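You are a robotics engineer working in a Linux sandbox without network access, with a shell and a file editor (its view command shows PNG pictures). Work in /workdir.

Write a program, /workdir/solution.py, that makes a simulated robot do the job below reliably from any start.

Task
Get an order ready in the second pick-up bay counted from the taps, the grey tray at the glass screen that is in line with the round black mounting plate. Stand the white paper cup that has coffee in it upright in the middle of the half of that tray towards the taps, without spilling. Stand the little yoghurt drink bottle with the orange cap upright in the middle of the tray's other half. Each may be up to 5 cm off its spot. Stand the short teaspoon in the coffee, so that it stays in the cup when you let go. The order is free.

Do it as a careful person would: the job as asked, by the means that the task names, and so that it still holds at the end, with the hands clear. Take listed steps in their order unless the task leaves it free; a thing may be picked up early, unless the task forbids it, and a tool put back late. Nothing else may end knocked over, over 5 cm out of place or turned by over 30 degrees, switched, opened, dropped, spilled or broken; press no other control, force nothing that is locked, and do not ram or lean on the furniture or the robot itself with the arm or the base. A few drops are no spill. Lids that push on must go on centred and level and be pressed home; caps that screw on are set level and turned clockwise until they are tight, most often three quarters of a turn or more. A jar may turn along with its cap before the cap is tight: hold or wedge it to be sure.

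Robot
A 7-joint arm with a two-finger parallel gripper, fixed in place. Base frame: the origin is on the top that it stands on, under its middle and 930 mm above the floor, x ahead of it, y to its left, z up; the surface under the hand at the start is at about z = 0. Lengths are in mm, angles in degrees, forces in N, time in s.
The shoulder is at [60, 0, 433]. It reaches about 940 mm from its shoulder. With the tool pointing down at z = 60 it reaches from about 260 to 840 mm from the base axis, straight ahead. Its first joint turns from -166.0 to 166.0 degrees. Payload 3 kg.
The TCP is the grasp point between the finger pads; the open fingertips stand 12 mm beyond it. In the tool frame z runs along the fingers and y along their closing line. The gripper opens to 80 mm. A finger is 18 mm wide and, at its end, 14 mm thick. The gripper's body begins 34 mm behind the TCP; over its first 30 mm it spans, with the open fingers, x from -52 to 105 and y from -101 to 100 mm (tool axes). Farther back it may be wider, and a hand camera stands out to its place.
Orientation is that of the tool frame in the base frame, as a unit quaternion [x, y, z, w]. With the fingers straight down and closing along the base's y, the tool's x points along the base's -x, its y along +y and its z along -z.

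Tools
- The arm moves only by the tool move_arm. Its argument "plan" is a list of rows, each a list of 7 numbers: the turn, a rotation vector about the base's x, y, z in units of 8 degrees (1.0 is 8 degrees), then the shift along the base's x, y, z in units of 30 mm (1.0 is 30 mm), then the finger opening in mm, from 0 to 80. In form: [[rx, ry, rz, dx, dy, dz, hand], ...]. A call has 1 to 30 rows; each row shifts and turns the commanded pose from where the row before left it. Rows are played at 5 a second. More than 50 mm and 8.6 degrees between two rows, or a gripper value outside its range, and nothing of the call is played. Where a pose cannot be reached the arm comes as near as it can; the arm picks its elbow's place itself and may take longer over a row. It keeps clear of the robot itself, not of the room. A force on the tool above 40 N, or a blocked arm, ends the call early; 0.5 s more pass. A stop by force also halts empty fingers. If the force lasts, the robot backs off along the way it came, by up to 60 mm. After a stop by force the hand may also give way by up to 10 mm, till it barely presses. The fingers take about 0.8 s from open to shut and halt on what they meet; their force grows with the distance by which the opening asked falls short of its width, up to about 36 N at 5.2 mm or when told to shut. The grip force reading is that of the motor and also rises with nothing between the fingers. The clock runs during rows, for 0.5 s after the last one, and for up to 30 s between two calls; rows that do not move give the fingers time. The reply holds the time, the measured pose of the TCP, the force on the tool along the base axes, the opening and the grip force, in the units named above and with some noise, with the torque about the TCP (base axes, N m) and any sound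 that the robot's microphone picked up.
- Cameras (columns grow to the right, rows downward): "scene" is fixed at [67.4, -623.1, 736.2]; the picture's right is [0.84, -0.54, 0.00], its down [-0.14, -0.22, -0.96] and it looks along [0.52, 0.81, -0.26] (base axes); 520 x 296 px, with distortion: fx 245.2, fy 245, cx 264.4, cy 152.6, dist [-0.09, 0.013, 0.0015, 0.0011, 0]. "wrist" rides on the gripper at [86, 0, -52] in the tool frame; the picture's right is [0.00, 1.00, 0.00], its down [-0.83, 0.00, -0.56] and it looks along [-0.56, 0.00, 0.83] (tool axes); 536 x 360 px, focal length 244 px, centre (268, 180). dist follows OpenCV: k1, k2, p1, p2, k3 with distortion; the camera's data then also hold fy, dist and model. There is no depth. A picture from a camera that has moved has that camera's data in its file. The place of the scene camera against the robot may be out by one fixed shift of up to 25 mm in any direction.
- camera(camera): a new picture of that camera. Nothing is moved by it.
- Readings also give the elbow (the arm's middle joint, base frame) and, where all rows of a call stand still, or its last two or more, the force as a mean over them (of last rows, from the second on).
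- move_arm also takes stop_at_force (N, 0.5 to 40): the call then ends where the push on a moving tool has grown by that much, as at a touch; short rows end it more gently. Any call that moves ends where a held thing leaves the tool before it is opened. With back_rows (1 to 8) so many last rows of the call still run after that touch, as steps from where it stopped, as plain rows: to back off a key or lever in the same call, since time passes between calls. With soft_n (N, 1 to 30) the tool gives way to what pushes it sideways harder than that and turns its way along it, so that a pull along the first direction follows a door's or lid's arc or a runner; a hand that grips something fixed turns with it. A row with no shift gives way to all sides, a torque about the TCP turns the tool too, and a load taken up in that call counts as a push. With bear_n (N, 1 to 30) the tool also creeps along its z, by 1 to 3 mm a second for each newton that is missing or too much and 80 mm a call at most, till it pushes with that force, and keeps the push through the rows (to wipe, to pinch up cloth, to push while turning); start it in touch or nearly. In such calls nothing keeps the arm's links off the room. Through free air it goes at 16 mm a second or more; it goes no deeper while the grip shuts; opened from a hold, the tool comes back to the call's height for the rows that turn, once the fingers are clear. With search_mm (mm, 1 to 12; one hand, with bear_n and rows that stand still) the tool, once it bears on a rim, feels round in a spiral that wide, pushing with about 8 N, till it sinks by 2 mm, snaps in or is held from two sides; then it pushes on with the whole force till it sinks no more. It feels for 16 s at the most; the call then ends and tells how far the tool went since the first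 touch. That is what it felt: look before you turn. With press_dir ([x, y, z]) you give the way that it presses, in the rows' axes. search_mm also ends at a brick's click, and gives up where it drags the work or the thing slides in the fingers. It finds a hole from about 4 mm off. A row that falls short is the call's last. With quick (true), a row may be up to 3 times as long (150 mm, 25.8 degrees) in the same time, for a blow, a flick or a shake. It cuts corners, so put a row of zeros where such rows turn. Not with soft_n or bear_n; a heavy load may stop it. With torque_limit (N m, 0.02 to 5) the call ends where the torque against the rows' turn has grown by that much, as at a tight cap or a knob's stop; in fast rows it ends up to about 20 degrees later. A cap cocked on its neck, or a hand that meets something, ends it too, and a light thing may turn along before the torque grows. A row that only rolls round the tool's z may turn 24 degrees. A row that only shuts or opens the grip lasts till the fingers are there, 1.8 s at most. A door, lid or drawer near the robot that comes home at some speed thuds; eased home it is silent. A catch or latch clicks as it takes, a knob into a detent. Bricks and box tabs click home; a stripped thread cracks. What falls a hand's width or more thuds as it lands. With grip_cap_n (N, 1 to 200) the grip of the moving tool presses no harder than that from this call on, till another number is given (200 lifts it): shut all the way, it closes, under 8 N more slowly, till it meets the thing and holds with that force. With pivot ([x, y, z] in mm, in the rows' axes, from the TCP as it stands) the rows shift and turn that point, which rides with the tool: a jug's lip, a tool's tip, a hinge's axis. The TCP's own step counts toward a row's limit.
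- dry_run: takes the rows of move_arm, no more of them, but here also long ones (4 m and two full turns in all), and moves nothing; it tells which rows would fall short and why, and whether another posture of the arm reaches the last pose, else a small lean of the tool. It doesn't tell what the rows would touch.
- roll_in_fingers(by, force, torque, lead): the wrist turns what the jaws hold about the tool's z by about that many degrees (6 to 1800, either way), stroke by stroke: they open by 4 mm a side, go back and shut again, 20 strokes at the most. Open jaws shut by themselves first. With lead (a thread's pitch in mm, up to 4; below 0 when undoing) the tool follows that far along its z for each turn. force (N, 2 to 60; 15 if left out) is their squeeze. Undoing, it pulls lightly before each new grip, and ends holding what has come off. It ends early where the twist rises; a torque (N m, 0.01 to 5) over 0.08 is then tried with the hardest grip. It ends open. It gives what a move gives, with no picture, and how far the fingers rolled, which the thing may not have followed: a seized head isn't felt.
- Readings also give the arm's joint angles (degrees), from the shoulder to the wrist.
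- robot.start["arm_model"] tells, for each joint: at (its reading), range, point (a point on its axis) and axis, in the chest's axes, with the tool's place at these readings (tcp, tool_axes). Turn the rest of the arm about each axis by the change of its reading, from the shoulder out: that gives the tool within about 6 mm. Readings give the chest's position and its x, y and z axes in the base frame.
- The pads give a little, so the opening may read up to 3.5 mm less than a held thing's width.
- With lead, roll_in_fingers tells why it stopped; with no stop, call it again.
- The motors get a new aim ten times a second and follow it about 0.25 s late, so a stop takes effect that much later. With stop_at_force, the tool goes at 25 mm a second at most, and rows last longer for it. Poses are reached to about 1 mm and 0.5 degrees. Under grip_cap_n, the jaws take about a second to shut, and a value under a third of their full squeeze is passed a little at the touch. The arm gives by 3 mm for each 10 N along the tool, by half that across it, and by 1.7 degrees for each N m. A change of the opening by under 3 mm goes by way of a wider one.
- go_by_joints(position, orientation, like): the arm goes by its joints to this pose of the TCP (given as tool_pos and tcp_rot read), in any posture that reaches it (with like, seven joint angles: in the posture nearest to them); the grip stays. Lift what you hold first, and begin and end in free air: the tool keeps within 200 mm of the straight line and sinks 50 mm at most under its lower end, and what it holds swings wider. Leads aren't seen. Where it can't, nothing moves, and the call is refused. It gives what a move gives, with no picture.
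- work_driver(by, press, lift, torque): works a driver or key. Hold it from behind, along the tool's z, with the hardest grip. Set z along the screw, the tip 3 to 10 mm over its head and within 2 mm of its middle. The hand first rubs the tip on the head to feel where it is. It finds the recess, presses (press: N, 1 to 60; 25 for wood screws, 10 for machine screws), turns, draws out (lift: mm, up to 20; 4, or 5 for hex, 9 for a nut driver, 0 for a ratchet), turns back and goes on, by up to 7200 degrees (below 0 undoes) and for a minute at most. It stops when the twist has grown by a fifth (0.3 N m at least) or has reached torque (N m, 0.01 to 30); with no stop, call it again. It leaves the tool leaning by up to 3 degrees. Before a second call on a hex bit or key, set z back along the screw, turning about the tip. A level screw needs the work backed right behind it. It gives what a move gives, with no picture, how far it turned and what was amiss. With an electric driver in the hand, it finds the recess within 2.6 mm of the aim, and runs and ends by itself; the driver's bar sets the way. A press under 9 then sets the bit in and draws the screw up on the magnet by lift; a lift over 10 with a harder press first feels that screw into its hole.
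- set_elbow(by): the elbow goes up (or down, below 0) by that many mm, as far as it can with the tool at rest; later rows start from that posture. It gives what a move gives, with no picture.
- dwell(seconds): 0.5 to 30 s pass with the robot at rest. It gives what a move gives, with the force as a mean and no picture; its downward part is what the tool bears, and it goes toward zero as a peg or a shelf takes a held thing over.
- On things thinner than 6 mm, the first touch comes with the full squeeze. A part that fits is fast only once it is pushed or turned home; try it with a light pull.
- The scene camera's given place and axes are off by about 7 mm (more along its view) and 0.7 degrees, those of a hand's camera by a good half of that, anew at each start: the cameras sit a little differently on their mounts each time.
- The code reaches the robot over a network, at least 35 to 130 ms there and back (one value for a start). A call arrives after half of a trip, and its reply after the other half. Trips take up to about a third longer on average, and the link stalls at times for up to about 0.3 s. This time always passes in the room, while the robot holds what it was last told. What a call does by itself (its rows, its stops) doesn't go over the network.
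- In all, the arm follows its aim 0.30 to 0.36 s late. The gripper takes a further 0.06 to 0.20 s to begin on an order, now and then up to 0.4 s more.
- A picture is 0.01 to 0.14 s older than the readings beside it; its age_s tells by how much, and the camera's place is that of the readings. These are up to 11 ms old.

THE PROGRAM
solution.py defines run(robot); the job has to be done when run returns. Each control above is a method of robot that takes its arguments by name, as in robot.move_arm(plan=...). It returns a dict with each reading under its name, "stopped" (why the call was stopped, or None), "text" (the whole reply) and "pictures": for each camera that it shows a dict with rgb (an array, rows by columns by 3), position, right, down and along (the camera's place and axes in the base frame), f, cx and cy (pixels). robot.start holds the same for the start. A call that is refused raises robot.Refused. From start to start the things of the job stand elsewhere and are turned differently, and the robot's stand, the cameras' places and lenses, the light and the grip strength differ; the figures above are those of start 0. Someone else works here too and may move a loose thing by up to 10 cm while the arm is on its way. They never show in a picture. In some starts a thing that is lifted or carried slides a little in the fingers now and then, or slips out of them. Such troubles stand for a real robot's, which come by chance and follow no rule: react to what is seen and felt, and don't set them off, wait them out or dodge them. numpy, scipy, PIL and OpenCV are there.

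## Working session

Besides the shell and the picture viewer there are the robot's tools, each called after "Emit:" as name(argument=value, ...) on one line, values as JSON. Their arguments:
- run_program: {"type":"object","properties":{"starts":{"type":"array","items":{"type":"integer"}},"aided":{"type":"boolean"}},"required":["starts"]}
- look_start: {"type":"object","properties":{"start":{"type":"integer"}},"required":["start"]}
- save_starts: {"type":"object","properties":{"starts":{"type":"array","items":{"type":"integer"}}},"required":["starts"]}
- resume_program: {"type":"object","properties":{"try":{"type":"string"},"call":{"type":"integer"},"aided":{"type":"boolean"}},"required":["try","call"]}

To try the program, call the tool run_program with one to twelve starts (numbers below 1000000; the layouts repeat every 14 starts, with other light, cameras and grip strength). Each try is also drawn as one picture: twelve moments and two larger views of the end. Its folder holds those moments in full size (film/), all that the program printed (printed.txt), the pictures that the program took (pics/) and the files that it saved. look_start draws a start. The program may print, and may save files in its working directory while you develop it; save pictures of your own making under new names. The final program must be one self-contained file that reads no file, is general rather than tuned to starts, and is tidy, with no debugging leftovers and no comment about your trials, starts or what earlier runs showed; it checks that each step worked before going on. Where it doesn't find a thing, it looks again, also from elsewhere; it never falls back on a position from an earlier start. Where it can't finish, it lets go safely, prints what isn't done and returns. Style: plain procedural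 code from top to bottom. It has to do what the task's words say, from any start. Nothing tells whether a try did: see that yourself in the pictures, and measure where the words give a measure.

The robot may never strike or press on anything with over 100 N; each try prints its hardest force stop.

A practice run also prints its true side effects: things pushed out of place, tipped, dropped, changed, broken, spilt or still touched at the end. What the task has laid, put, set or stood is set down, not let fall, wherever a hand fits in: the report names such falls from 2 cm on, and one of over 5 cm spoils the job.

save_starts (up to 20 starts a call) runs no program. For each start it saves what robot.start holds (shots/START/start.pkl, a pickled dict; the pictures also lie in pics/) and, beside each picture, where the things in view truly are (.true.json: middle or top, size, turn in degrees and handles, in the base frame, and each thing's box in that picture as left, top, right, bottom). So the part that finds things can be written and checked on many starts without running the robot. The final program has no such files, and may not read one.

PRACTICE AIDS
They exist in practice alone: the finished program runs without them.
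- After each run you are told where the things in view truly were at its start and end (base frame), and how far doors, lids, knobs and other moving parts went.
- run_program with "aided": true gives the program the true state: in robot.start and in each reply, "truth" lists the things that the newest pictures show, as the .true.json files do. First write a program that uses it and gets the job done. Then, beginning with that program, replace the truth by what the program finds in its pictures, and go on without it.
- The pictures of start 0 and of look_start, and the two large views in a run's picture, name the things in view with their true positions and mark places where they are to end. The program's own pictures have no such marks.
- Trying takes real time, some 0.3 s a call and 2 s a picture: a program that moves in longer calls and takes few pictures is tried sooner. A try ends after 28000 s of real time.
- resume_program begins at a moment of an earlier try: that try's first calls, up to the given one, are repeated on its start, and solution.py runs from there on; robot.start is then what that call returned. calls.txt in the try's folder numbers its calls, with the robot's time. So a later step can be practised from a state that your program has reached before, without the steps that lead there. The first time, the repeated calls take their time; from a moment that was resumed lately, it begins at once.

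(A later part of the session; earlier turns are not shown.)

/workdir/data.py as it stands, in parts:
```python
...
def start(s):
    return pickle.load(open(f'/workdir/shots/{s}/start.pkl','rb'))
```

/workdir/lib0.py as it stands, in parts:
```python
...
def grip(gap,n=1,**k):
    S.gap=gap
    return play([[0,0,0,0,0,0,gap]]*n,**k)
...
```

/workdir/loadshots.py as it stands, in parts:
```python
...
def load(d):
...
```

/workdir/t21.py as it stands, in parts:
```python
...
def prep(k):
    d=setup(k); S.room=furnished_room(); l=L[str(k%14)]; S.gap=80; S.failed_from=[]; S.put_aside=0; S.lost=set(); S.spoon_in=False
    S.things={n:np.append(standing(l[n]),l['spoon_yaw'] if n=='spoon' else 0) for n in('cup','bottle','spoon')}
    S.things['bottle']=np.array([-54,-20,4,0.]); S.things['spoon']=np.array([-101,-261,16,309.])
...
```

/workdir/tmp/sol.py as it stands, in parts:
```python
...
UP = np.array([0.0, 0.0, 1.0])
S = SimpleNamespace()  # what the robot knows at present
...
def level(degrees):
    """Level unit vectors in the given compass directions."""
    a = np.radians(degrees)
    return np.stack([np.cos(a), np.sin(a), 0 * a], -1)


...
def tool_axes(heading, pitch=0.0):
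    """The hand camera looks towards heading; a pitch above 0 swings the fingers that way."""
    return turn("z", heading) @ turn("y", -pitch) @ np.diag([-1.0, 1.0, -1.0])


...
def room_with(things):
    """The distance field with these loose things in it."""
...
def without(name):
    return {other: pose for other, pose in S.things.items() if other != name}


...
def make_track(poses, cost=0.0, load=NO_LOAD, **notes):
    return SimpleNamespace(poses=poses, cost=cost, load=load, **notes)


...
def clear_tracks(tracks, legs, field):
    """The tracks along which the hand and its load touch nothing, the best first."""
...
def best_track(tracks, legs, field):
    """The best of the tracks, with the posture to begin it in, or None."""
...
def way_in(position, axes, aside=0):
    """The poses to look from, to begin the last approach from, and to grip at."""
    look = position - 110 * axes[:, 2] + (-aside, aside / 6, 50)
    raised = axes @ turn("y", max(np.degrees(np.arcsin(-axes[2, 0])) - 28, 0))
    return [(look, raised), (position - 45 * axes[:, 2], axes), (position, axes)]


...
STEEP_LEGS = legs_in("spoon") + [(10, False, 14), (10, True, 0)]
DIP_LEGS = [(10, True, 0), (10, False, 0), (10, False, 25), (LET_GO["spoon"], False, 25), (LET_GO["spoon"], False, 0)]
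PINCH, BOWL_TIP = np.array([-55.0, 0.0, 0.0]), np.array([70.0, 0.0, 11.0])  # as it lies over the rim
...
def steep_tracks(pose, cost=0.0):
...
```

```bash
cd /workdir; cat src/k_main.py; cat build.py dev.py mkd.py brief.sh meas.py
```

```text
# ---------------------------------------------------------------- the job

def on_its_spot(name):
    return name in S.things and np.linalg.norm(S.things[name][:2] - SPOTS[name]) < 42


def left_to_do():
    return [name for name in ("bottle", "cup") if not on_its_spot(name)] + ([] if S.spoon_in else ["spoon"])


def can_be_done():
    """What is left to do, without the things that were searched for in vain."""
    missing = S.lost - set(S.things)
    return [name for name in left_to_do() if name not in missing and not (name == "spoon" and "cup" in missing)]


def plan_serving(name, low, moved=()):
    return plan_carry(name, [AIMS[name]], [range(60, 121, 10)], low, moved)


def plan_aside(name, low):
    """A way to stand the cup or the bottle in the open, from where it can be gripped anew."""
    places = np.array([(x, y) for x in (220, 290, 360, -220, -290) for y in (-60, -128)]
                      + [(x, -130) for x in (450, 540, 600)])
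    away = np.linalg.norm(places - S.things[name][:2], axis=1)
    crowded = [np.linalg.norm(places - pose[:2], axis=1) < 150 for pose in without(name).values()]
    places = places[np.argsort(away + 500 * np.any([away < 55] + crowded, 0))[:4]]
    return plan_carry(name, places, [range(0, 360, 40)] * len(places), low)


def best_serving(waiting, low):
    """Which thing to serve first, and how, so that the other one can follow."""
    plans = []
    for name in waiting:
        if track := plan_serving(name, low):
            later = [plan_serving(other, low, {name: track.goal}) for other in waiting if other != name]
            merit = track.merit + sum(other.merit if other else -20 for other in later)
            plans.append((merit + 5 * (name == "bottle"), name, track))
    return max(plans, key=lambda plan: plan[0])[1:] if plans else None


def next_step():
    """Do the one thing that brings the order on best."""
    to_do = can_be_done()
    for S.subject in to_do:
        if S.subject not in S.things:
            return find_again(S.subject)
    waiting = [name for name in to_do if name != "spoon"]
    S.subject = "spoon"
    if "spoon" in to_do:
        ready = overhangs(S.things["spoon"])
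        if ready and not waiting and (track := plan_steep()):
            return stand_spoon(track)
        if not (ready and waiting) and (track := plan_overhang(True) or plan_overhang(False)):
            return carry("spoon", track)
    for low in (True, False):
        if plan := best_serving(waiting, low):
            S.subject, track = plan
            return carry(S.subject, track)
        stuck = S.things[to_do[0]][:2]
        for S.subject in sorted(set(AIMS) & set(S.things), key=lambda name: np.linalg.norm(S.things[name][:2] - stuck)):
            if (not low or S.subject in waiting and S.put_aside < 3) and (track := plan_aside(S.subject, low)):
                S.put_aside += 1
                return carry(S.subject, track)
    raise Trouble("the hand does not get at what is left")


def inspect():
    """Look at the tray from above, to see what stands on it and whether the spoon is in the cup."""
    unseen, S.spoon_in = {name for name in AIMS if name in S.things}, False
    for heading, height in ((90, 280), (55, 240), (125, 240)):
        shot = view_from((10, -20), heading, height, 15)
        seen = {name for name in AIMS if shot and name in S.things and sight(name, shot)}
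        unseen -= seen
        S.spoon_in = S.spoon_in or "cup" in seen and (coffee_streak(shot) > 8 or rim_notch(shot) > 0.38)
        if S.spoon_in and not unseen:
            break
    if S.spoon_in:
        S.things.pop("spoon", None)
    for name in unseen:
        find_again(name)


def withdraw():
    """Set down what is held, right here if it hangs low, else where it was taken; then draw the hand clear."""
    if name := S.held:
        if holding(name) and (name == "spoon" or tool_pose()[0][2] > S.trail[0][0][2] + 23):
            for pose in S.trail[:0:-1]:
                glide(*pose, 20)
        position, axes = tool_pose()
        taken_from = S.things[name][2]
        S.things[name], S.held = np.append(standing(position + axes @ S.hold), 0), None
        if holding(name):
            set_down(name, np.append(position[:2], S.trail[0][0][2] + S.things[name][2] - taken_from), axes)
    if tool_pose()[0][2] < 150:
        if S.reply["finger_gap"] > 1:
            set_fingers(min(max(S.gap, S.reply["finger_gap"] + 16), 80))
        for pose in way_in(*tool_pose())[1::-1]:
            glide(*pose, 10, stop_at_force=10)
    get_clear()


def run(robot):
    S.robot, S.reply, S.gap = robot, robot.start, 80
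    S.kiosk, S.mount, S.random = np.zeros(3), np.zeros(6), np.random.default_rng(0)
    S.things, S.subject, S.held, S.spoon_in = {}, "cup", None, False
    S.looked_from, S.failed_from, S.put_aside, S.lost = np.zeros(3), [], 0, set()
    try:
        find_kiosk()
    except (Trouble, robot.Refused) as trouble:
        print(f"Nothing is done: {trouble}.")
        return
    troubled = False
    for _ in range(30):
        try:
            if troubled:
                withdraw()
                if S.subject == "spoon" and on_its_spot("cup"):
                    inspect()
                if S.subject in left_to_do():
                    find_again(S.subject)
            troubled = False
            if can_be_done():
                next_step()
                if "spoon" not in S.things and on_its_spot("cup"):
                    inspect()
            if not left_to_do():
                print("The order is ready.")
                return
            if not can_be_done():
                break
        except (Trouble, robot.Refused) as trouble:
            print(f"Trouble: {trouble}.")
            troubled = True
            S.failed_from.append(S.looked_from)
            if len(S.failed_from) > 12:
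                break
    try:
        withdraw()
    except (Trouble, robot.Refused) as trouble:
        print(f"Trouble: {trouble}.")
    print("Not done:", ", ".join(left_to_do()))
import glob
def build(out='/workdir/solution.py',extra=None):
    t=''.join(open(f).read() for f in sorted(glob.glob('/workdir/src/*.py')))
    t=t.rstrip()+'\n'
    if extra: t+='\n\n'+open(extra).read()
    open(out,'w').write(t)
if __name__=='__main__':
    import sys
    build(extra=sys.argv[1] if len(sys.argv)>1 else None)
# ---- development only
import pickle as _pk, time as _tm, json as _js
np.set_printoptions(precision=0,suppress=True,linewidth=200)
_LOG=open('dev.txt','w'); _SHOTS=[]; _SF=open('shots.pkl','wb')
def _say(*a): print('%.0f'%S.reply['time_s'],*a,file=_LOG,flush=True)
def _wrap(name,before=None,after=None):
    f=globals()[name]
    def g(*a,**k):
        if before: before(*a,**k)
        r=f(*a,**k)
        if after: after(r,*a,**k)
        return r
    globals()[name]=g
def _tr(t): 
    if t is None: return None
    p,A=t.poses[min(2,len(t.poses)-1)]
    return 'room %.0f merit %.0f p %s head %.0f tilt %.0f q %s'%(t.room,getattr(t,'merit',0),p,np.degrees(np.arctan2(-A[1,0],-A[0,0])),np.degrees(np.arccos(min(-A[2,2],1))),getattr(t,'joints',None))+(' lift %s goal %s'%(t.way.corners[0,2],t.goal) if hasattr(t,'way') else '')
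def _snap(r,*a,**k):
    _SHOTS.append(dict(eye=r.eye,axes=r.axes,focal=r.focal,centre=r.centre,dist=r.dist,wrist=r.wrist,jpg=cv2.imencode('.jpg',r.rgb.astype(np.uint8)[:,:,::-1],[cv2.IMWRITE_JPEG_QUALITY,98,cv2.IMWRITE_JPEG_SAMPLING_FACTOR,cv2.IMWRITE_JPEG_SAMPLING_FACTOR_444])[1],truth=_T[0],reply={k:v for k,v in S.reply.items() if k not in('pictures','text','truth','arm_model')},kiosk=S.kiosk.copy(),mount=S.mount.copy(),things=dict(S.things),held=S.held))
    _pk.dump(_SHOTS[-1],_SF); _SF.flush(); _SHOTS[-1]=0; _say('snap',len(_SHOTS)-1)
_T=[None]
def snap(camera='wrist'):
    reply=S.robot.camera(camera=camera); _T[0]=reply.get('truth')
    return prepare(reply['pictures'][camera],camera=='wrist')
_wrap('snap',after=_snap)
_wrap('find_kiosk',after=lambda r:_say('kiosk',np.round(S.kiosk,1).tolist(),np.round(S.mount,1).tolist(),S.things))
_wrap('fit_kiosk',after=lambda r,s:_say('fit %.2f'%r))
_wrap('match_kiosk',after=lambda r,s:_say('match',r))
_wrap('carry',before=lambda n,t:_say('CARRY',n,_tr(t)))
_wrap('stand_spoon',before=lambda t:_say('STEEP',_tr(t)))
_wrap('plan_dip',after=lambda r,*a:_say('dip',a[0].lean,_tr(r)))
_wrap('sight',after=lambda r,n,s:_say('sight',n,r,S.things.get(n)))
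_wrap('fits_from_here',after=lambda r,*a:r or _say('does not fit from here'))
_wrap('feel_down',after=lambda r,*a:_say('feel',r,np.round(tool_pose()[0],1).tolist()))
_wrap('set_fingers',after=lambda r,g:g or _say('shut',S.reply['finger_gap'],S.reply['grasp_force'],tool_pose()[0]))
_wrap('carry_to',after=lambda r,*a,**k:_say('  at',tool_pose()[0],S.reply['finger_gap'],S.reply['ft_force']))
_wrap('travel',after=lambda r,g,*a:_say('travel dq',abs(joints_now()-g).max().round(),S.reply['finger_gap']))
_wrap('play',after=lambda r,*a,**k:r and _say('STOP',r[:62],tool_pose()[0],S.reply['text'][-150:].replace('\n',' ') if 'force' not in r else ''))
_wrap('withdraw',before=lambda:_say('WITHDRAW',S.subject))
_wrap('rim_notch',after=lambda r,s:_say('notch %.2f'%r))
_wrap('coffee_streak',after=lambda r,s:_say('streak %.1f'%r))
_snap0=_snap
def _snap1(r,*a,**k):
    for t in _T[0] or []:
        if 'spoon' in t['name']: _say('   true spoon',to_kiosk(t['centre'],np.eye(3))[0],'yaw %.0f'%((t['yaw']-S.kiosk[2])%360),'tilt',t.get('tilt'),t.get('foot_top_z'))
_wrap('snap',after=_snap1)
# mkd.py run 'things' n : normal loop from a resumed moment, opening the fingers after the n-th swing call with the spoon
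import sys,subprocess
run,things,n=sys.argv[1:4]
open('tmp/body.py','w').write(f'''
_run=run
def run(robot):
    def fk():
        restore(robot); S.gap=0; S.held='spoon'; S.hold=np.zeros(3); S.trail=[tool_pose()]
        grip=[t.grip for t in steep_tracks(S.things['spoon']) if t.grip.lean==40][0]
        dip=plan_dip(grip); go=robot.go_by_joints; count=[0]
        class Done(Exception): pass
        def hooked(**k):
            S.reply=go(**k); count[0]+=1
            if count[0]>={n}: raise Done
            return S.reply
        robot.go_by_joints=hooked
        try: travel(dip.joints,dip.load)
        except Done: pass
        robot.go_by_joints=go
        p=tool_pose()[0]; set_fingers(12); S.reply=robot.dwell(seconds=1.5); S.gap=0; set_fingers(0)
        print('dropped at',p,'after',count[0]); S.subject='spoon'
        withdraw(); inspect()
        if not S.spoon_in: print('found',find_again('spoon'),S.things.get('spoon'))
    globals()['find_kiosk']=fk
    _run(robot)
''')
subprocess.run(['python3','mkx.py','tmp/body.py',run,things])
grep "shut\|  at\|feel\|STOP\|CARRY\|STEEP\|WITHDRAW\|False\|notch\|streak" runs/$1/dev.txt | cut -c1-140 | awk '{ if ($2=="CARRY"||$2=="STEEP") printf "\n%s %s %s r%s m%s: ", $1,$2,$3,$5,$7; else if ($2=="shut") printf "%s |", $3; else if ($2=="at") { match($0,/\] [0-9.]+ \[/); printf " %s", substr($0,RSTART+2,RLENGTH-4)} else if ($2=="feel") printf " feel %s %s",$3,$6; else if ($2=="STOP") printf " S"; else printf " <%s %s %s>",$2,$3,$4 }'; echo
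import numpy as np
def m(name,tray,yaw,cup,bot,sp):
    a=np.radians(yaw-180); R=np.array([[np.cos(a),np.sin(a)],[-np.sin(a),np.cos(a)]])
    k=lambda p:R@(np.array(p[:2],float)-tray)
    c,b,s=k(cup),k(bot),k(sp)
    print(name,'cup',c.round(),'off %.0f/%.0f'%(np.hypot(*(c-(54,0))),np.hypot(*(c-(67,0)))),'bottle',b.round(),'off %.0f/%.0f'%(np.hypot(*(b+(54,0))),np.hypot(*(b+(67,0)))),'spoon-cup %.0f z %d'%(np.hypot(*(s-c)),sp[2]))
if __name__=='__main__':
    m(98,(471,512),135,(501,454),(419,534),(490,440,72))
    m(99,(547,-436),45,(494,-457),(569,-384),(509,-467,75))
    m(100,(401,582),135,(419,533),(347,606),(431,547,75))
    m(102,(471,512),135,(497,454),(417,537),(510,468,75))
    m(103,(436,547),135,(457,500),(386,571),(470,511,75))
    m(105,(259,582),135,(277,536),(206,605),(294,560,79))
    m(206,(259,724),135,(280,672),(208,746),(294,690,77))
    m(109,(471,512),135,(490,468),(418,536),(500,483,75))
    m(110,(471,512),135,(492,462),(418,537),(483,450,74))
    m(111,(695,129),90,(673,75),(676,182),(691,74,75))
```

```bash
cd /workdir; python3 build.py dev.py; diff runs/031_start98/solution.py solution.py; cat t24.py; cat off.py; cat mkx.py; cat view.py; nproc
```

```text
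1005c1005
<             for pitch, height, cost in ((0, 97, 3), (15, 97, 1), (25, 97, 0), (32, 97, 0), (38, 99, 6), (43, 101.5, 9)):
---
>             for pitch, height, cost in ((0, 97, 3), (15, 97, 1), (25, 97, 0), (32, 97, 3), (38, 99, 6), (43, 101.5, 9)):
1008c1008
<                                        droop=8 * (height > 97), heading=heading))
---
>                                        droop=8 * (pitch > 30), heading=heading))
1087c1087
<         short = np.hypot(*(place[:2] - S.things[name][:2])) < 160
---
>         short = np.hypot(*(place[:2] - S.things[name][:2])) < 220
1196c1196
< DIP_LEGS = [(10, False, 0), (10, False, 25), (LET_GO["spoon"], False, 25), (LET_GO["spoon"], False, 0)]
---
> DIP_LEGS = [(10, True, 0), (10, False, 0), (10, False, 25), (LET_GO["spoon"], False, 25), (LET_GO["spoon"], False, 0)]
1217c1217
<     """The best way to lower the spoon into the cup, its handle leaning a little towards the glass."""
---
>     """The best way to bring the spoon from over the open counter into the cup, leaning a little to the glass."""
1225c1225
<             for offset in (12, 4):
---
>             for offset, short in ((12, 190), (4, 190), (12, 140), (4, 140), (12, 70), (4, 70)):
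1230,1231c1230,1233
<                     tracks.append(make_track([(position + 135 * UP, axes), (position, axes), back, look],
<                                              abs(lean - 13) / 2 + abs(heading - 90) / 10 + (12 - offset) / 8, load))
---
>                     above = position + 130 * UP
>                     cost = abs(lean - 13) / 2 + abs(heading - 90) / 10 + (12 - offset) / 8 + (190 - short) / 15
>                     tracks.append(make_track([(above - (0, short, 0), axes), (above, axes), (position, axes), back, look],
>                                              cost, load))
1264c1266
<     move_to(*dip.poses[0])
---
>     move_to(*dip.poses[1])
1267c1269
<     position, axes = dip.poses[1]
---
>     position, axes = dip.poses[2]
1271c1273
<         glide(*dip.poses[0], 10)
---
>         glide(*dip.poses[1], 10)
1481a1484,1488
> _snap0=_snap
> def _snap1(r,*a,**k):
>     for t in _T[0] or []:
>         if 'spoon' in t['name']: _say('   true spoon',to_kiosk(t['centre'],np.eye(3))[0],'yaw %.0f'%((t['yaw']-S.kiosk[2])%360),'tilt',t.get('tilt'),t.get('foot_top_z'))
> _wrap('snap',after=_snap1)
from t21 import *
for k in map(int,sys.argv[1:]):
    prep(k); S.things['cup']=np.array([52,-22,4,0.])
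    for pose in ([-101,-261,16,309.],[85,-264,16,229.]):
        S.things['spoon']=np.array(pose); tr=plan_steep()
        if not tr: print(k,pose,'none'); continue
        q=tr.joints[None]
        for p,A in tr.poses: q,_=steer(q,p[None],A[None],10)
        S.reply=dict(S.reply); S.reply['joint angles']=q[0]; S.gap=0
        dp=plan_dip(tr.grip)
        field=room_with(S.things); add_solid(field,(-900,-1100,0),(1000,200,105))
        route=joint_route(dp.joints,field,np.vstack([HAND_BALLS,finger_balls(0),dp.load]))
        pts=[]; a=q[0]
        for b in route or []:
            for s in np.linspace(0,1,6)[1:]:
                p,A,_,_=forward(a+s*(b-a)); pts.append((p+A@dp.load[2,:3]).round().astype(int).tolist())
            a=b
        print(k,pose[:2],'merit %.0f'%dp.merit,'q',dp.joints.round(),'dist %.0f'%np.linalg.norm(dp.joints-q[0]),pts)
# offline helpers
import build; build.build('/workdir/tmp/sol.py')
import sys; sys.path.insert(0,'/workdir/tmp')
import sol
from sol import *
from data import *
from sheet import sheet
import time,glob
np.set_printoptions(precision=1,suppress=True,linewidth=170)
def truek(s):
    l=L[str(s%14)]; return np.array(l['o']+[l['yaw']])
def startshots(s):
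    d=start(s); S.reply=d; S.kiosk=np.zeros(3); S.mount=np.zeros(6)
    return [prepare(d['pictures']['wrist'],True),prepare(d['pictures']['scene'],False)]
def logshots(f):
    out=[]; S.kiosk=np.zeros(3); S.mount=np.zeros(6)
    for r,p,t in pickle.load(open(f,'rb')):
        S.reply=r; out.append(prepare(p,'dist' not in p))
    return out
def surveyshots(s): return logshots(f'/workdir/runs/013_start{s}/log.pkl')
def bgr(sh): return np.ascontiguousarray(sh.rgb[:,:,::-1].astype(np.uint8))
STARTS=sorted([int(f.split('/')[-2]) for f in glob.glob('/workdir/shots/*/start.pkl')],key=lambda s:(s%14,s))
def fileshot(f,gap=80):
    c=json.load(open(f.replace('.png','.json'))); c['rgb']=cv2.imread(f)[:,:,::-1]
    if 'dist' in c: return prepare(c,False)
    A=np.array([c['right'],c['down'],c['along']]).T; C=np.array([[0,1,0],unit([-.83,0,-.56]),unit([-.56,0,.83])]).T
    R=A@C.T; S.reply=dict(tool_pos=np.array(c['position'])-R@[86,0,-52],tcp_rot=Rotation.from_matrix(R).as_quat(),finger_gap=gap)
    return prepare(c,True)
def devshots(d):
    out=[]
    for x in __import__('loadshots').load(d):
        S.reply=x['reply']; S.kiosk=np.zeros(3); S.mount=np.zeros(6)
        p=dict(rgb=x['rgb'],position=x['eye'],right=x['axes'][:,0],down=x['axes'][:,1],along=x['axes'][:,2],f=x['focal'][0],fy=x['focal'][1],cx=x['centre'][0],cy=x['centre'][1],dist=x['dist'])
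        S.kiosk,S.mount=x['kiosk'],x['mount']
        sh=prepare(p,x['wrist']); sh.x=x; out.append(sh)
    return out
def use(sh):
    S.kiosk,S.mount,S.things,S.reply=sh.x['kiosk'],sh.x['mount'],dict(sh.x['things']),sh.x['reply']
# mkx.py body.py rundir 'things-literal' : build solution with the kiosk fit of a dev run
import sys,pickle,build,re,os,numpy as np
body,d,things=sys.argv[1:4]
k,m=re.search(r'kiosk (\[.*?\]) (\[.*?\])',open(f'/workdir/runs/{d}/dev.txt').read()).groups()
s=int(d.split('start')[1])
st=pickle.load(open(f'/workdir/shots/{s if os.path.exists(f"/workdir/shots/{s}") else 7}/start.pkl','rb'))
am={k:np.asarray(v).tolist() for k,v in st['arm_model'].items()}
pre=open('dev.py').read()+f"""
def restore(robot):
    S.robot,S.reply,S.gap,S.held,S.spoon_in=robot,robot.start,80,None,False
    S.put_aside=0; S.lost=set(); S.looked_from,S.failed_from,S.subject=np.zeros(3),[],'cup'
    robot.start.setdefault('arm_model',{am!r})
    S.kiosk,S.mount,S.random=np.array({k}),np.array({m}),np.random.default_rng(0)
    S.things={{k:np.array(v,float) for k,v in {things}.items()}}
    S.room=furnished_room()
def true(name):
    for t in _T[0] or []:
        if name in t['name']:
            return to_kiosk(t['centre'],np.eye(3))[0].round(1).tolist(),'yaw %.0f'%((t['yaw']-S.kiosk[2])%360),'tilt',t.get('tilt'),t.get('foot_top_z')
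"""
open('tmp/x.py','w').write(pre+open(body).read())
build.build(extra='tmp/x.py')
import sys,pickle,numpy as np
from sheet import sheet
d=sys.argv[1]; X=__import__('loadshots').load(d)
idx=[int(a) for a in sys.argv[2:]] or range(len(X))
n=len(idx); cols=min(n,3 if n<=9 else 4); sheet([np.ascontiguousarray(X[i]['rgb'][:,:,::-1]) for i in idx],'tmp/a.png',cols,1.0 if n<=9 else .8,labels=[str(i) for i in idx])
2
```

```bash
cd /workdir; cat t10.py; cat t21.py; cat runs/032_start102/dev.txt | head -60; cat runs/032_start102/printed.txt; ls runs/032_start102 runs/032_start102/film
```

```text
from off import *
from t9 import setup
def fake_carry(n,tr):
    LOG.append('%s->%s(%d/%d L%s)'%(n[0],tr.goal[:2].round().astype(int),tr.room,tr.merit,'%d y%d sw%s'%(tr.way.corners[0,2],tr.way.corners[1][1],tr.way.swing))); S.things[n]=tr.goal*[1,1,1,n=='spoon']
def fake_stand(tr):
    dp=plan_dip(tr.grip); LOG.append('DIP lean %d (%d/%d) (%d/%d)'%(tr.grip.lean,tr.room,tr.merit,dp.room,dp.merit)); S.spoon_in=True
sol.carry=fake_carry; sol.stand_spoon=fake_stand
def sim(k,change=None):
    global LOG
    LOG=[]; d=setup(k); S.room=furnished_room(); l=L[str(k%14)]; S.gap=80; S.failed_from=[]; S.put_aside=0; S.lost=set(); S.spoon_in=False
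    S.things={n:np.append(standing(l[n]),l['spoon_yaw'] if n=='spoon' else 0) for n in('cup','bottle','spoon')}
    if change: change()
    t=time.time()
    try:
        for i in range(9):
            if left_to_do(): next_step()
    except Trouble as e: LOG.append('FAIL '+str(e))
    print(k,' '.join(LOG),'LEFT' if left_to_do() else '','%.0fs'%(time.time()-t),flush=True)
if __name__=='__main__':
    for k in map(int,sys.argv[1:]): sim(k)
from off import *
from t9 import setup
def prep(k):
    d=setup(k); S.room=furnished_room(); l=L[str(k%14)]; S.gap=80; S.failed_from=[]; S.put_aside=0; S.lost=set(); S.spoon_in=False
    S.things={n:np.append(standing(l[n]),l['spoon_yaw'] if n=='spoon' else 0) for n in('cup','bottle','spoon')}
    S.things['bottle']=np.array([-54,-20,4,0.]); S.things['spoon']=np.array([-101,-261,16,309.])
if __name__=='__main__':
  for k in map(int,sys.argv[1:]):
    prep(k)
    sol.LIFTS['cup']=(9,)
    bt=sol.best_track
    def spy(tracks,legs,field):
        out=[len(tracks)]
        for n in range(4,len(legs)+1): out.append(len(clear_tracks(tracks,legs[:n],field)))
        print('   tracks',out,[(w.corners[0].round(),) for w in {id(t.way):t.way for t in tracks}.values()][::3])
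        return bt(tracks,legs,field)
    sol.best_track=spy
    tr=plan_serving('cup'); print(k,S.things['cup'],tr and (tr.room,tr.merit,tr.grip.heading,tr.goal))
    tr=plan_carry('cup',[(540,-128),(600,-134)],[range(0,360,20)]*2); print('  aside',tr and (tr.room,tr.merit,tr.grip.heading,tr.goal))
    sol.best_track=bt
254 dip 40 room 18 merit 42 p [ 59. -53. 166.] head 90 tilt 47 q [ -30.   69.   77.  125. -129.   42.   76.]
262 shut 0.0 20.3 [-115.  -74.  255.]
262 WITHDRAW spoon
266 travel dq 1.0 80.0
267 snap 0
267    true spoon [-78. -43.  16.] yaw 329 tilt 6 [2.0, 30.0]
267 sight cup True [ 59. -21.   4.   0.]
267 sight bottle True [-56. -19.   4.   0.]
267 streak 0.0
267 notch 0.10
269 travel dq 0.0 80.0
270 snap 1
270    true spoon [-78. -43.  16.] yaw 329 tilt 6 [2.0, 30.0]
270 sight cup True [ 60. -21.   4.   0.]
270 sight bottle True [-55. -18.   4.   0.]
270 streak 0.0
270 notch 0.14
272 travel dq 1.0 80.0
273 snap 2
273    true spoon [-78. -43.  16.] yaw 329 tilt 6 [2.0, 30.0]
273 sight cup True [ 60. -22.   4.   0.]
273 sight bottle True [-56. -19.   4.   0.]
273 streak 1.3
273 notch 0.14
276 travel dq 0.0 80.0
277 snap 3
277 sight spoon False [-115.  -74.    4.    0.]
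279 travel dq 1.0 80.0
280 snap 4
280 sight spoon False [-115.  -74.    4.    0.]
284 travel dq 1.0 80.0
285 snap 5
285    true spoon [-78. -43.  16.] yaw 329 tilt 6 [2.0, 30.0]
285 sight spoon False [-115.  -74.    4.    0.]
294 travel dq 1.0 80.0
295 snap 6
304 travel dq 2.0 80.0
306 snap 7
313 travel dq 0.0 80.0
314 snap 8
318 travel dq 3.0 80.0
319 snap 9
319    true spoon [-78. -43.  16.] yaw 329 tilt 6 [2.0, 30.0]
323 travel dq 3.0 80.0
325 snap 10
330 travel dq 0.0 80.0
331 snap 11
337 travel dq 1.0 80.0
338 snap 12
351 travel dq 3.0 80.0
353 snap 13
353    true spoon [-78. -43.  16.] yaw 329 tilt 6 [2.0, 30.0]
358 travel dq 4.0 80.0
359 snap 14
362 travel dq 3.0 80.0
363 snap 15
367 travel dq 4.0 80.0
367 snap 16
376 travel dq 2.0 80.0
376 snap 17
dropped at [-115.  -74.  255.] after 2
The spoon is nowhere to be seen.
found False None
Not done: spoon
runs/032_start102:
calls.txt
dev.txt
film
film.png
pics
printed.txt
shots.pkl
solution.py

runs/032_start102/film:
00_0s.png
01_22s.png
02_41s.png
03_74s.png
04_105s.png
05_137s.png
06_162s.png
07_202s.png
08_256s.png
09_318s.png
10_372s.png
11_438s.png
```

```bash
cd /workdir; cat t9.py | head -20; python3 - <<'E'
import json
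L=json.load(open('layouts.json'))
for k,l in L.items(): print(k,l)
E
python3 - <<'E'
import pickle
d=pickle.load(open('/workdir/shots/7/start.pkl','rb')); print(d['arm_model']['range'])
E
grep -h "STEEP\|dip " runs/031_start*/dev.txt | cut -c1-150
```

```text
from off import *
def setup(s):
    d=start(s); S.robot=SimpleNamespace(start=d); S.reply=d; S.kiosk=truek(s); S.mount=np.zeros(6); S.random=np.random.default_rng(0)
    return d
if __name__=='__main__':
  ims=[]
  for s in (0,69,31,94):
    sh=startshots(s)[1]; d=setup(s); t=time.time(); S.room=furnished_room(); print(time.time()-t)
    q=joints_now(); p,R,_,_=forward(q); print(p,tool_pose()[0],arm_room(S.room,q),balls_room(S.room,p,R,np.vstack([HAND_BALLS,finger_balls(80)])))
    im=cv2.resize((255*(bgr(sh)/255)**.7).astype(np.uint8),None,fx=1.8,fy=1.8,interpolation=cv2.INTER_CUBIC)
    def box(lo,hi,c=(0,255,0)):
        for k in range(3):
            for a in(0,1):
                for b in(0,1):
                    P=np.zeros((20,3)); P[:,k]=np.linspace(lo[k],hi[k],20); P[:,(k+1)%3]=(lo,hi)[a][(k+1)%3]; P[:,(k+2)%3]=(lo,hi)[b][(k+2)%3]
                    u=project(sh,P); u=u[(abs(u)<2000).all(1)]
                    if len(u): cv2.polylines(im,[(u*1.8).astype(np.int32)],False,c)
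    for lo,hi in(((635,-530,280),(680,-240,530)),((625,-468,400),(695,-388,635)),((742,-556,338),(818,-218,415)),((895,-900,0),(896,84,600))): box(lo,hi)
    rec=[]; o=sol.room_round; sol.room_round=lambda f,c,r:rec.append((c,r)) or 0
    arm_room(S.room,q); balls_room(S.room,p,R,np.vstack([HAND_BALLS,finger_balls(80)])); sol.room_round=o
0 {'starts': [84, 70], 'o': [471.0, 512.0], 'yaw': -45.0, 'base': [28.9913780286484, -695.0859659063763], 'cup': [511.9453095790604, -8.485281374238602, 59.0], 'bottle': [178.89801564019652, -132.2289680818844, 52.0], 'spoon': [-96.16652224137049, -176.7766952966369, 7.0], 'spoon_yaw': 21.0, 'spoon_tilt': 0}
1 {'starts': [15], 'o': [547.0, -436.0], 'yaw': -135.0, 'base': [78.4888527117067, -695.0859659063763], 'cup': [555.7859300126264, 7.0710678118654515, 59.0], 'bottle': [446.18437892871145, -135.05739520663062, 52.0], 'spoon': [-50.20458146424489, -142.12846301849603, 7.0], 'spoon_yaw': -39.0, 'spoon_tilt': 5}
2 {'starts': [2, 16], 'o': [401.0, 582.0], 'yaw': -45.0, 'base': [127.98632739476506, -695.0859659063763], 'cup': [714.177848998413, -59.396969619670045, 55.0], 'bottle': [165.46298679765212, 7.071067811865456, 52.0], 'spoon': [-168.99852070358486, -170.41273426595794, 7.0], 'spoon_yaw': -35.0, 'spoon_tilt': 0}
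3 {'starts': [31], 'o': [471.0, 512.0], 'yaw': -45.0, 'base': [28.9913780286484, -695.0859659063763], 'cup': [241.1234123846127, -36.062445840513945, 55.0], 'bottle': [154.85638507985388, -245.366053071732, 52.0], 'spoon': [-183.8477631085024, -166.8772003600252, 7.0], 'spoon_yaw': -103.0, 'spoon_tilt': 0}
4 {'starts': [18], 'o': [471.0, 512.0], 'yaw': -45.0, 'base': [28.9913780286484, -695.0859659063763], 'cup': [303.3488091290289, 0.7071067811865144, 55.0], 'bottle': [299.8132752230961, -128.69343417595167, 52.0], 'spoon': [-113.13708498984762, -165.46298679765212, 7.0], 'spoon_yaw': 8.0, 'spoon_tilt': 0}
5 {'starts': [33], 'o': [436.0, 547.0], 'yaw': -45.0, 'base': [78.4888527117067, -695.0859659063763], 'cup': [758.7255762131655, -101.11626970967635, 55.0], 'bottle': [389.61583643378765, -142.1284630184961, 52.0], 'spoon': [-102.5304832720494, -152.02795795510772, 7.0], 'spoon_yaw': 146.0, 'spoon_tilt': 0}
6 {'starts': [20], 'o': [471.0, 512.0], 'yaw': -45.0, 'base': [28.9913780286484, -695.0859659063763], 'cup': [535.2798333582165, -119.50104602052659, 55.0], 'bottle': [245.36605307173198, -70.00357133746822, 52.0], 'spoon': [-210.0107140124046, -136.47160876900364, 7.0], 'spoon_yaw': -52.0, 'spoon_tilt': 0}
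7 {'starts': [7], 'o': [259.0, 582.0], 'yaw': -45.0, 'base': [228.39549032325482, -594.6768029778865], 'cup': [757.3113626507924, -9.192388155425192, 55.0], 'bottle': [500.63160108007565, -115.96551211459382, 52.0], 'spoon': [101.11626970967629, -153.44217151748083, 7.0], 'spoon_yaw': -77.0, 'spoon_tilt': 0}
8 {'starts': [64, 36, 78], 'o': [471.0, 512.0], 'yaw': -45.0, 'base': [28.9913780286484, -695.0859659063763], 'cup': [703.5712472806148, -125.157900270019, 55.0], 'bottle': [239.7091988222396, -55.86143571373727, 52.0], 'spoon': [-160.5132393293463, -210.0107140124046, 7.0], 'spoon_yaw': -2.0, 'spoon_tilt': 13}
9 {'starts': [149], 'o': [695.0, 79.0], 'yaw': -90.0, 'base': [78.99999999999996, -695.0], 'cup': [563.0, -118.00000000000003, 55.0], 'bottle': [257.0, -148.00000000000003, 52.0], 'spoon': [134.0, -151.0, 7.0], 'spoon_yaw': 240.0, 'spoon_tilt': 0}
10 {'starts': [94], 'o': [259.0, 724.0], 'yaw': -45.0, 'base': [328.8046532517445, -695.0859659063763], 'cup': [805.3946237714777, -77.07463914933372, 55.0], 'bottle': [468.811795926681, -120.91525958289967, 52.0], 'spoon': [219.91020894901627, -136.4716087690037, 7.0], 'spoon_yaw': 89.0, 'spoon_tilt': 0}
11 {'starts': [11], 'o': [471.0, 512.0], 'yaw': -45.0, 'base': [28.9913780286484, -695.0859659063763], 'cup': [709.2281015301072, -81.31727983645301, 55.0], 'bottle': [262.33661582020915, -19.091883092036806, 52.0], 'spoon': [71.4177848998413, -142.12846301849606, 9.0], 'spoon_yaw': -102.0, 'spoon_tilt': 13}
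12 {'starts': [26], 'o': [471.0, 512.0], 'yaw': -45.0, 'base': [28.9913780286484, -695.0859659063763], 'cup': [514.06662992262, -129.40054095713822, 55.0], 'bottle': [358.5031380615796, -19.091883092036817, 52.0], 'spoon': [218.4959953866432, -57.275649276110364, 7.0], 'spoon_yaw': -96.0, 'spoon_tilt': 0}
13 {'starts': [83, 69, 41], 'o': [695.0, 129.0], 'yaw': -90.0, 'base': [128.99999999999997, -695.0], 'cup': [755.0, -75.00000000000004, 55.0], 'bottle': [377.0, 11.999999999999977, 52.0], 'spoon': [123.99999999999999, -156.0, 7.0], 'spoon_yaw': 65.0, 'spoon_tilt': 0}
[[-164.0, 164.0], [-99.0, 99.0], [-164.0, 164.0], [6.0, 174.0], [-164.0, 164.0], [-33.0, 179.0], [-209.0, 119.0]]
284 dip 40 room 18 merit 43 p [ 48. -52. 166.] head 90 tilt 47 q [ -14.   60.   74.  123. -127.   46.   90.]
284 STEEP room 17 merit 44 p [-141. -212.   22.] head 128 tilt 40 q [82. 59. -0. 66. -1. 95. -2.]
307 dip 40 room 18 merit 46 p [ 48. -45. 167.] head 90 tilt 43 q [ -16.   68.   78.  122. -123.   51.   81.]
231 dip 40 room 18 merit 46 p [ 60. -45. 167.] head 90 tilt 43 q [104.  40. -55. 118. 117.  17. -88.]
231 STEEP room 18 merit 44 p [-140. -212.   22.] head 129 tilt 40 q [ 68.  48.   8.  87. -11.  85.  -3.]
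254 dip 40 room 18 merit 44 p [ 60. -45. 167.] head 90 tilt 43 q [ -14.   41.   57.  119. -117.   20.   88.]
265 dip 40 room 18 merit 44 p [ 52. -42. 167.] head 100 tilt 43 q [106.  38. -52. 118. 116.  19. -93.]
265 STEEP room 18 merit 45 p [ 121. -223.   22.] head 49 tilt 40 q [ 65.  42. -34. 110.  39.  80.   3.]
287 dip 40 room 17 merit 44 p [ 48. -42. 167.] head 90 tilt 43 q [ -15.   52.   68.  121. -118.   35.   85.]
409 dip 40 room 18 merit 38 p [ 49. -43. 167.] head 100 tilt 43 q [  -4.   41.   70.  131. -120.   35.  100.]
409 STEEP room 18 merit 45 p [ 121. -222.   22.] head 49 tilt 40 q [ 17.  26.  31. 136.  18.  52.  30.]
429 dip 40 room 11 merit 36 p [ 47. -32. 168.] head 100 tilt 39 q [  -4.   46.   71.  129. -113.   38.   91.]
215 dip 40 room 18 merit 45 p [ 44. -42. 167.] head 90 tilt 43 q [ -19.   50.   66.  120. -118.   30.   83.]
215 STEEP room 18 merit 45 p [ 127. -212.   22.] head 48 tilt 40 q [ 51.  42. -25. 104.  31.  80.   4.]
234 dip 40 room 18 merit 44 p [ 48. -41. 167.] head 100 tilt 43 q [ -21.   55.   66.  119. -116.   24.   69.]
248 dip 40 room 18 merit 44 p [ 50. -45. 167.] head 90 tilt 43 q [ -16.   45.   61.  120. -117.   25.   86.]
248 STEEP room 18 merit 45 p [ 127. -215.   22.] head 48 tilt 40 q [ 61.  46. -38. 105.  39.  84.  -1.]
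266 dip 40 room 18 merit 41 p [ 44. -52. 166.] head 80 tilt 47 q [ -26.   62.   76.  125. -128.   49.   90.]
246 dip 40 room 18 merit 45 p [ 48. -46. 167.] head 80 tilt 43 q [ 79.  57. -67. 121. 111.  18. -54.]
246 STEEP room 18 merit 45 p [ 123. -221.   22.] head 50 tilt 40 q [ 10.  36. -23. 114.  31.  74.   7.]
265 dip 40 room 18 merit 45 p [ 52. -46. 167.] head 90 tilt 43 q [ -66.   57.   73.  125. -121.   41.   84.]
252 dip 40 room 18 merit 43 p [ 55. -45. 167.] head 100 tilt 43 q [103.  38. -29. 115.  17.  -8.  13.]
252 STEEP room 18 merit 46 p [ 123. -220.   22.] head 49 tilt 40 q [ 80.  38. -24. 111.  49.  72.  21.]
269 dip 40 room 18 merit 43 p [ 55. -45. 167.] head 100 tilt 43 q [102.  38. -32. 116.  -1.  -9.  29.]
296 dip 40 room 18 merit 45 p [ 65. -41. 167.] head 100 tilt 43 q [101.  37. -53. 119. 115.  24. -98.]
296 STEEP room 17 merit 43 p [-141. -213.   22.] head 129 tilt 40 q [ 65.  48.  12.  87. -14.  86.  -2.]
318 dip 40 room 18 merit 45 p [ 61. -42. 167.] head 90 tilt 43 q [ -29.   70.   77.  123. -123.   44.   69.]
245 dip 40 room 18 merit 48 p [ 51. -46. 167.] head 90 tilt 43 q [ 25.  58. -71. 122. 120.  35. -77.]
245 STEEP room 18 merit 44 p [-139. -212.   22.] head 128 tilt 40 q [-25.  46.   8.  92. -13.  83.  -5.]
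267 dip 40 room 18 merit 45 p [ 55. -46. 167.] head 100 tilt 43 q [-118.   59.   69.  120. -114.   24.   61.]
```

```bash
cd /workdir; cat > t25.py <<'E'
from t21 import *
def dips(grip):
    pinch, tip = (np.array([PINCH, BOWL_TIP]) - grip.position) @ grip.axes
    slant = np.degrees(np.arctan2(*(tip - pinch)[::-2]))
    load = np.c_[np.linspace(pinch, tip, 11)[[0, 2, 4, 6, 8, 9]], [8, 8, 8, 8, 14, 14]]
    out=[]
    for heading in (90, 80, 100, 65, 115):
        for pitch in range(15, 56, 4):
            lean = 90 - slant - pitch
            for offset in (12,4):
                axes = tool_axes(heading, pitch)
                position = S.things["cup"][:3] - np.clip(lean, -offset, offset) * level(heading) + 7 * UP - axes @ tip
                look, back, _ = way_in(position, axes)
                if -8 < lean < 24:
                    cost = abs(lean - 13) / 2 + abs(heading - 90) / 10 + (12 - offset) / 8
                    out.append(make_track([(position+135*UP, axes), (position, axes), back, look], cost, load, heading=heading,pitch=pitch))
    return clear_tracks(out,DIP_LEGS[1:],room_with(without('spoon')))
for k in map(int,sys.argv[1:]):
    prep(k); S.things['cup']=np.array([52,-22,4,0.])
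    for pose in ([-101,-261,16,309.],[85,-264,16,229.],[-10,-228,16,270.]):
        S.things['spoon']=np.array(pose); field=room_with(without('spoon'))
        tracks=[]
        for st in clear_tracks(steep_tracks(S.things['spoon']),STEEP_LEGS,field):
            ds=dips(st.grip)[:12]
            for d in ds:
              for hs in (-40,0,40):
                for yy in (-170,-110):
                    p0,a0=st.poses[4]; p1,a1=d.poses[0]
                    h0=(pose[3]+180)%360
                    mid=(np.array([(p0[0]+p1[0])/2,yy,215]),tool_axes((h0+d.heading)/2+hs,0))
                    tracks.append(make_track(st.poses+[mid]+d.poses,st.cost+d.cost,d.load,note=(st.grip.lean,d.heading,d.pitch,hs,yy)))
        legs=STEEP_LEGS+[(10,True,0)]*2+DIP_LEGS[2:]
        t=time.time(); n=len(clear_tracks(tracks,legs,field)); b=best_track(tracks,legs,field)
        print(k,pose[:2],len(tracks),n,b and (b.note,round(b.merit),b.joints.round()),'%.0fs'%(time.time()-t),flush=True)
E
(python3 t25.py 0 1 7 > tmp/o1 2>&1 &  sleep 3; python3 t25.py 2 9 10 > tmp/o2 2>&1; wait); cat tmp/o1 tmp/o2
```

```text
0 [-101, -261] 288 288 ((40, 90, 43, -40, -170), 43, array([ 31.,  70.,  61.,  85., -52., 102.,  20.])) 1s
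0 [85, -264] 288 288 ((45, 90, 35, 40, -170), 40, array([ 69.,  58., -50.,  99.,  49.,  97.,  -7.])) 1s
0 [-10, -228] 0 0 None 0s
1 [-101, -261] 288 288 ((40, 90, 43, -40, -170), 42, array([-63.,  67.,  59.,  90., -51., 100.,  18.])) 1s
1 [85, -264] 288 288 ((40, 90, 43, 0, -110), 44, array([-15.,  62., -60., 101.,  54.,  97., -13.])) 1s
1 [-10, -228] 0 0 None 0s
7 [-101, -261] 288 288 ((40, 100, 43, 40, -170), 38, array([ 56.,  76.,  61.,  70., -44., 103.,  32.])) 2s
7 [85, -264] 288 288 ((45, 90, 35, 0, -110), 32, array([ 71.,  29., -23., 130.,  43.,  69.,  10.])) 7s
7 [-10, -228] 0 0 None 0s
2 [-101, -261] 288 288 ((40, 90, 47, 40, -170), 38, array([ 47.,  77.,  62.,  66., -51., 108.,  21.])) 1s
2 [85, -264] 288 288 ((45, 90, 35, 40, -110), 39, array([ 37.,  38.,  -0., 108.,  23.,  75.,  18.])) 1s
2 [-10, -228] 0 0 None 0s
9 [-101, -261] 288 288 ((40, 90, 43, -40, -170), 42, array([-14.,  68.,  60.,  89., -50., 100.,  21.])) 1s
9 [85, -264] 288 288 ((40, 90, 43, 0, -110), 44, array([ 37.,  59., -60., 109.,  56.,  94., -12.])) 1s
9 [-10, -228] 0 0 None 0s
10 [-101, -261] 288 288 None 1s
10 [85, -264] 288 288 ((45, 90, 39, -40, -110), 42, array([ 44.,  40.,  13., 109.,  29.,  65.,  33.])) 1s
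10 [-10, -228] 0 0 None 0s
```

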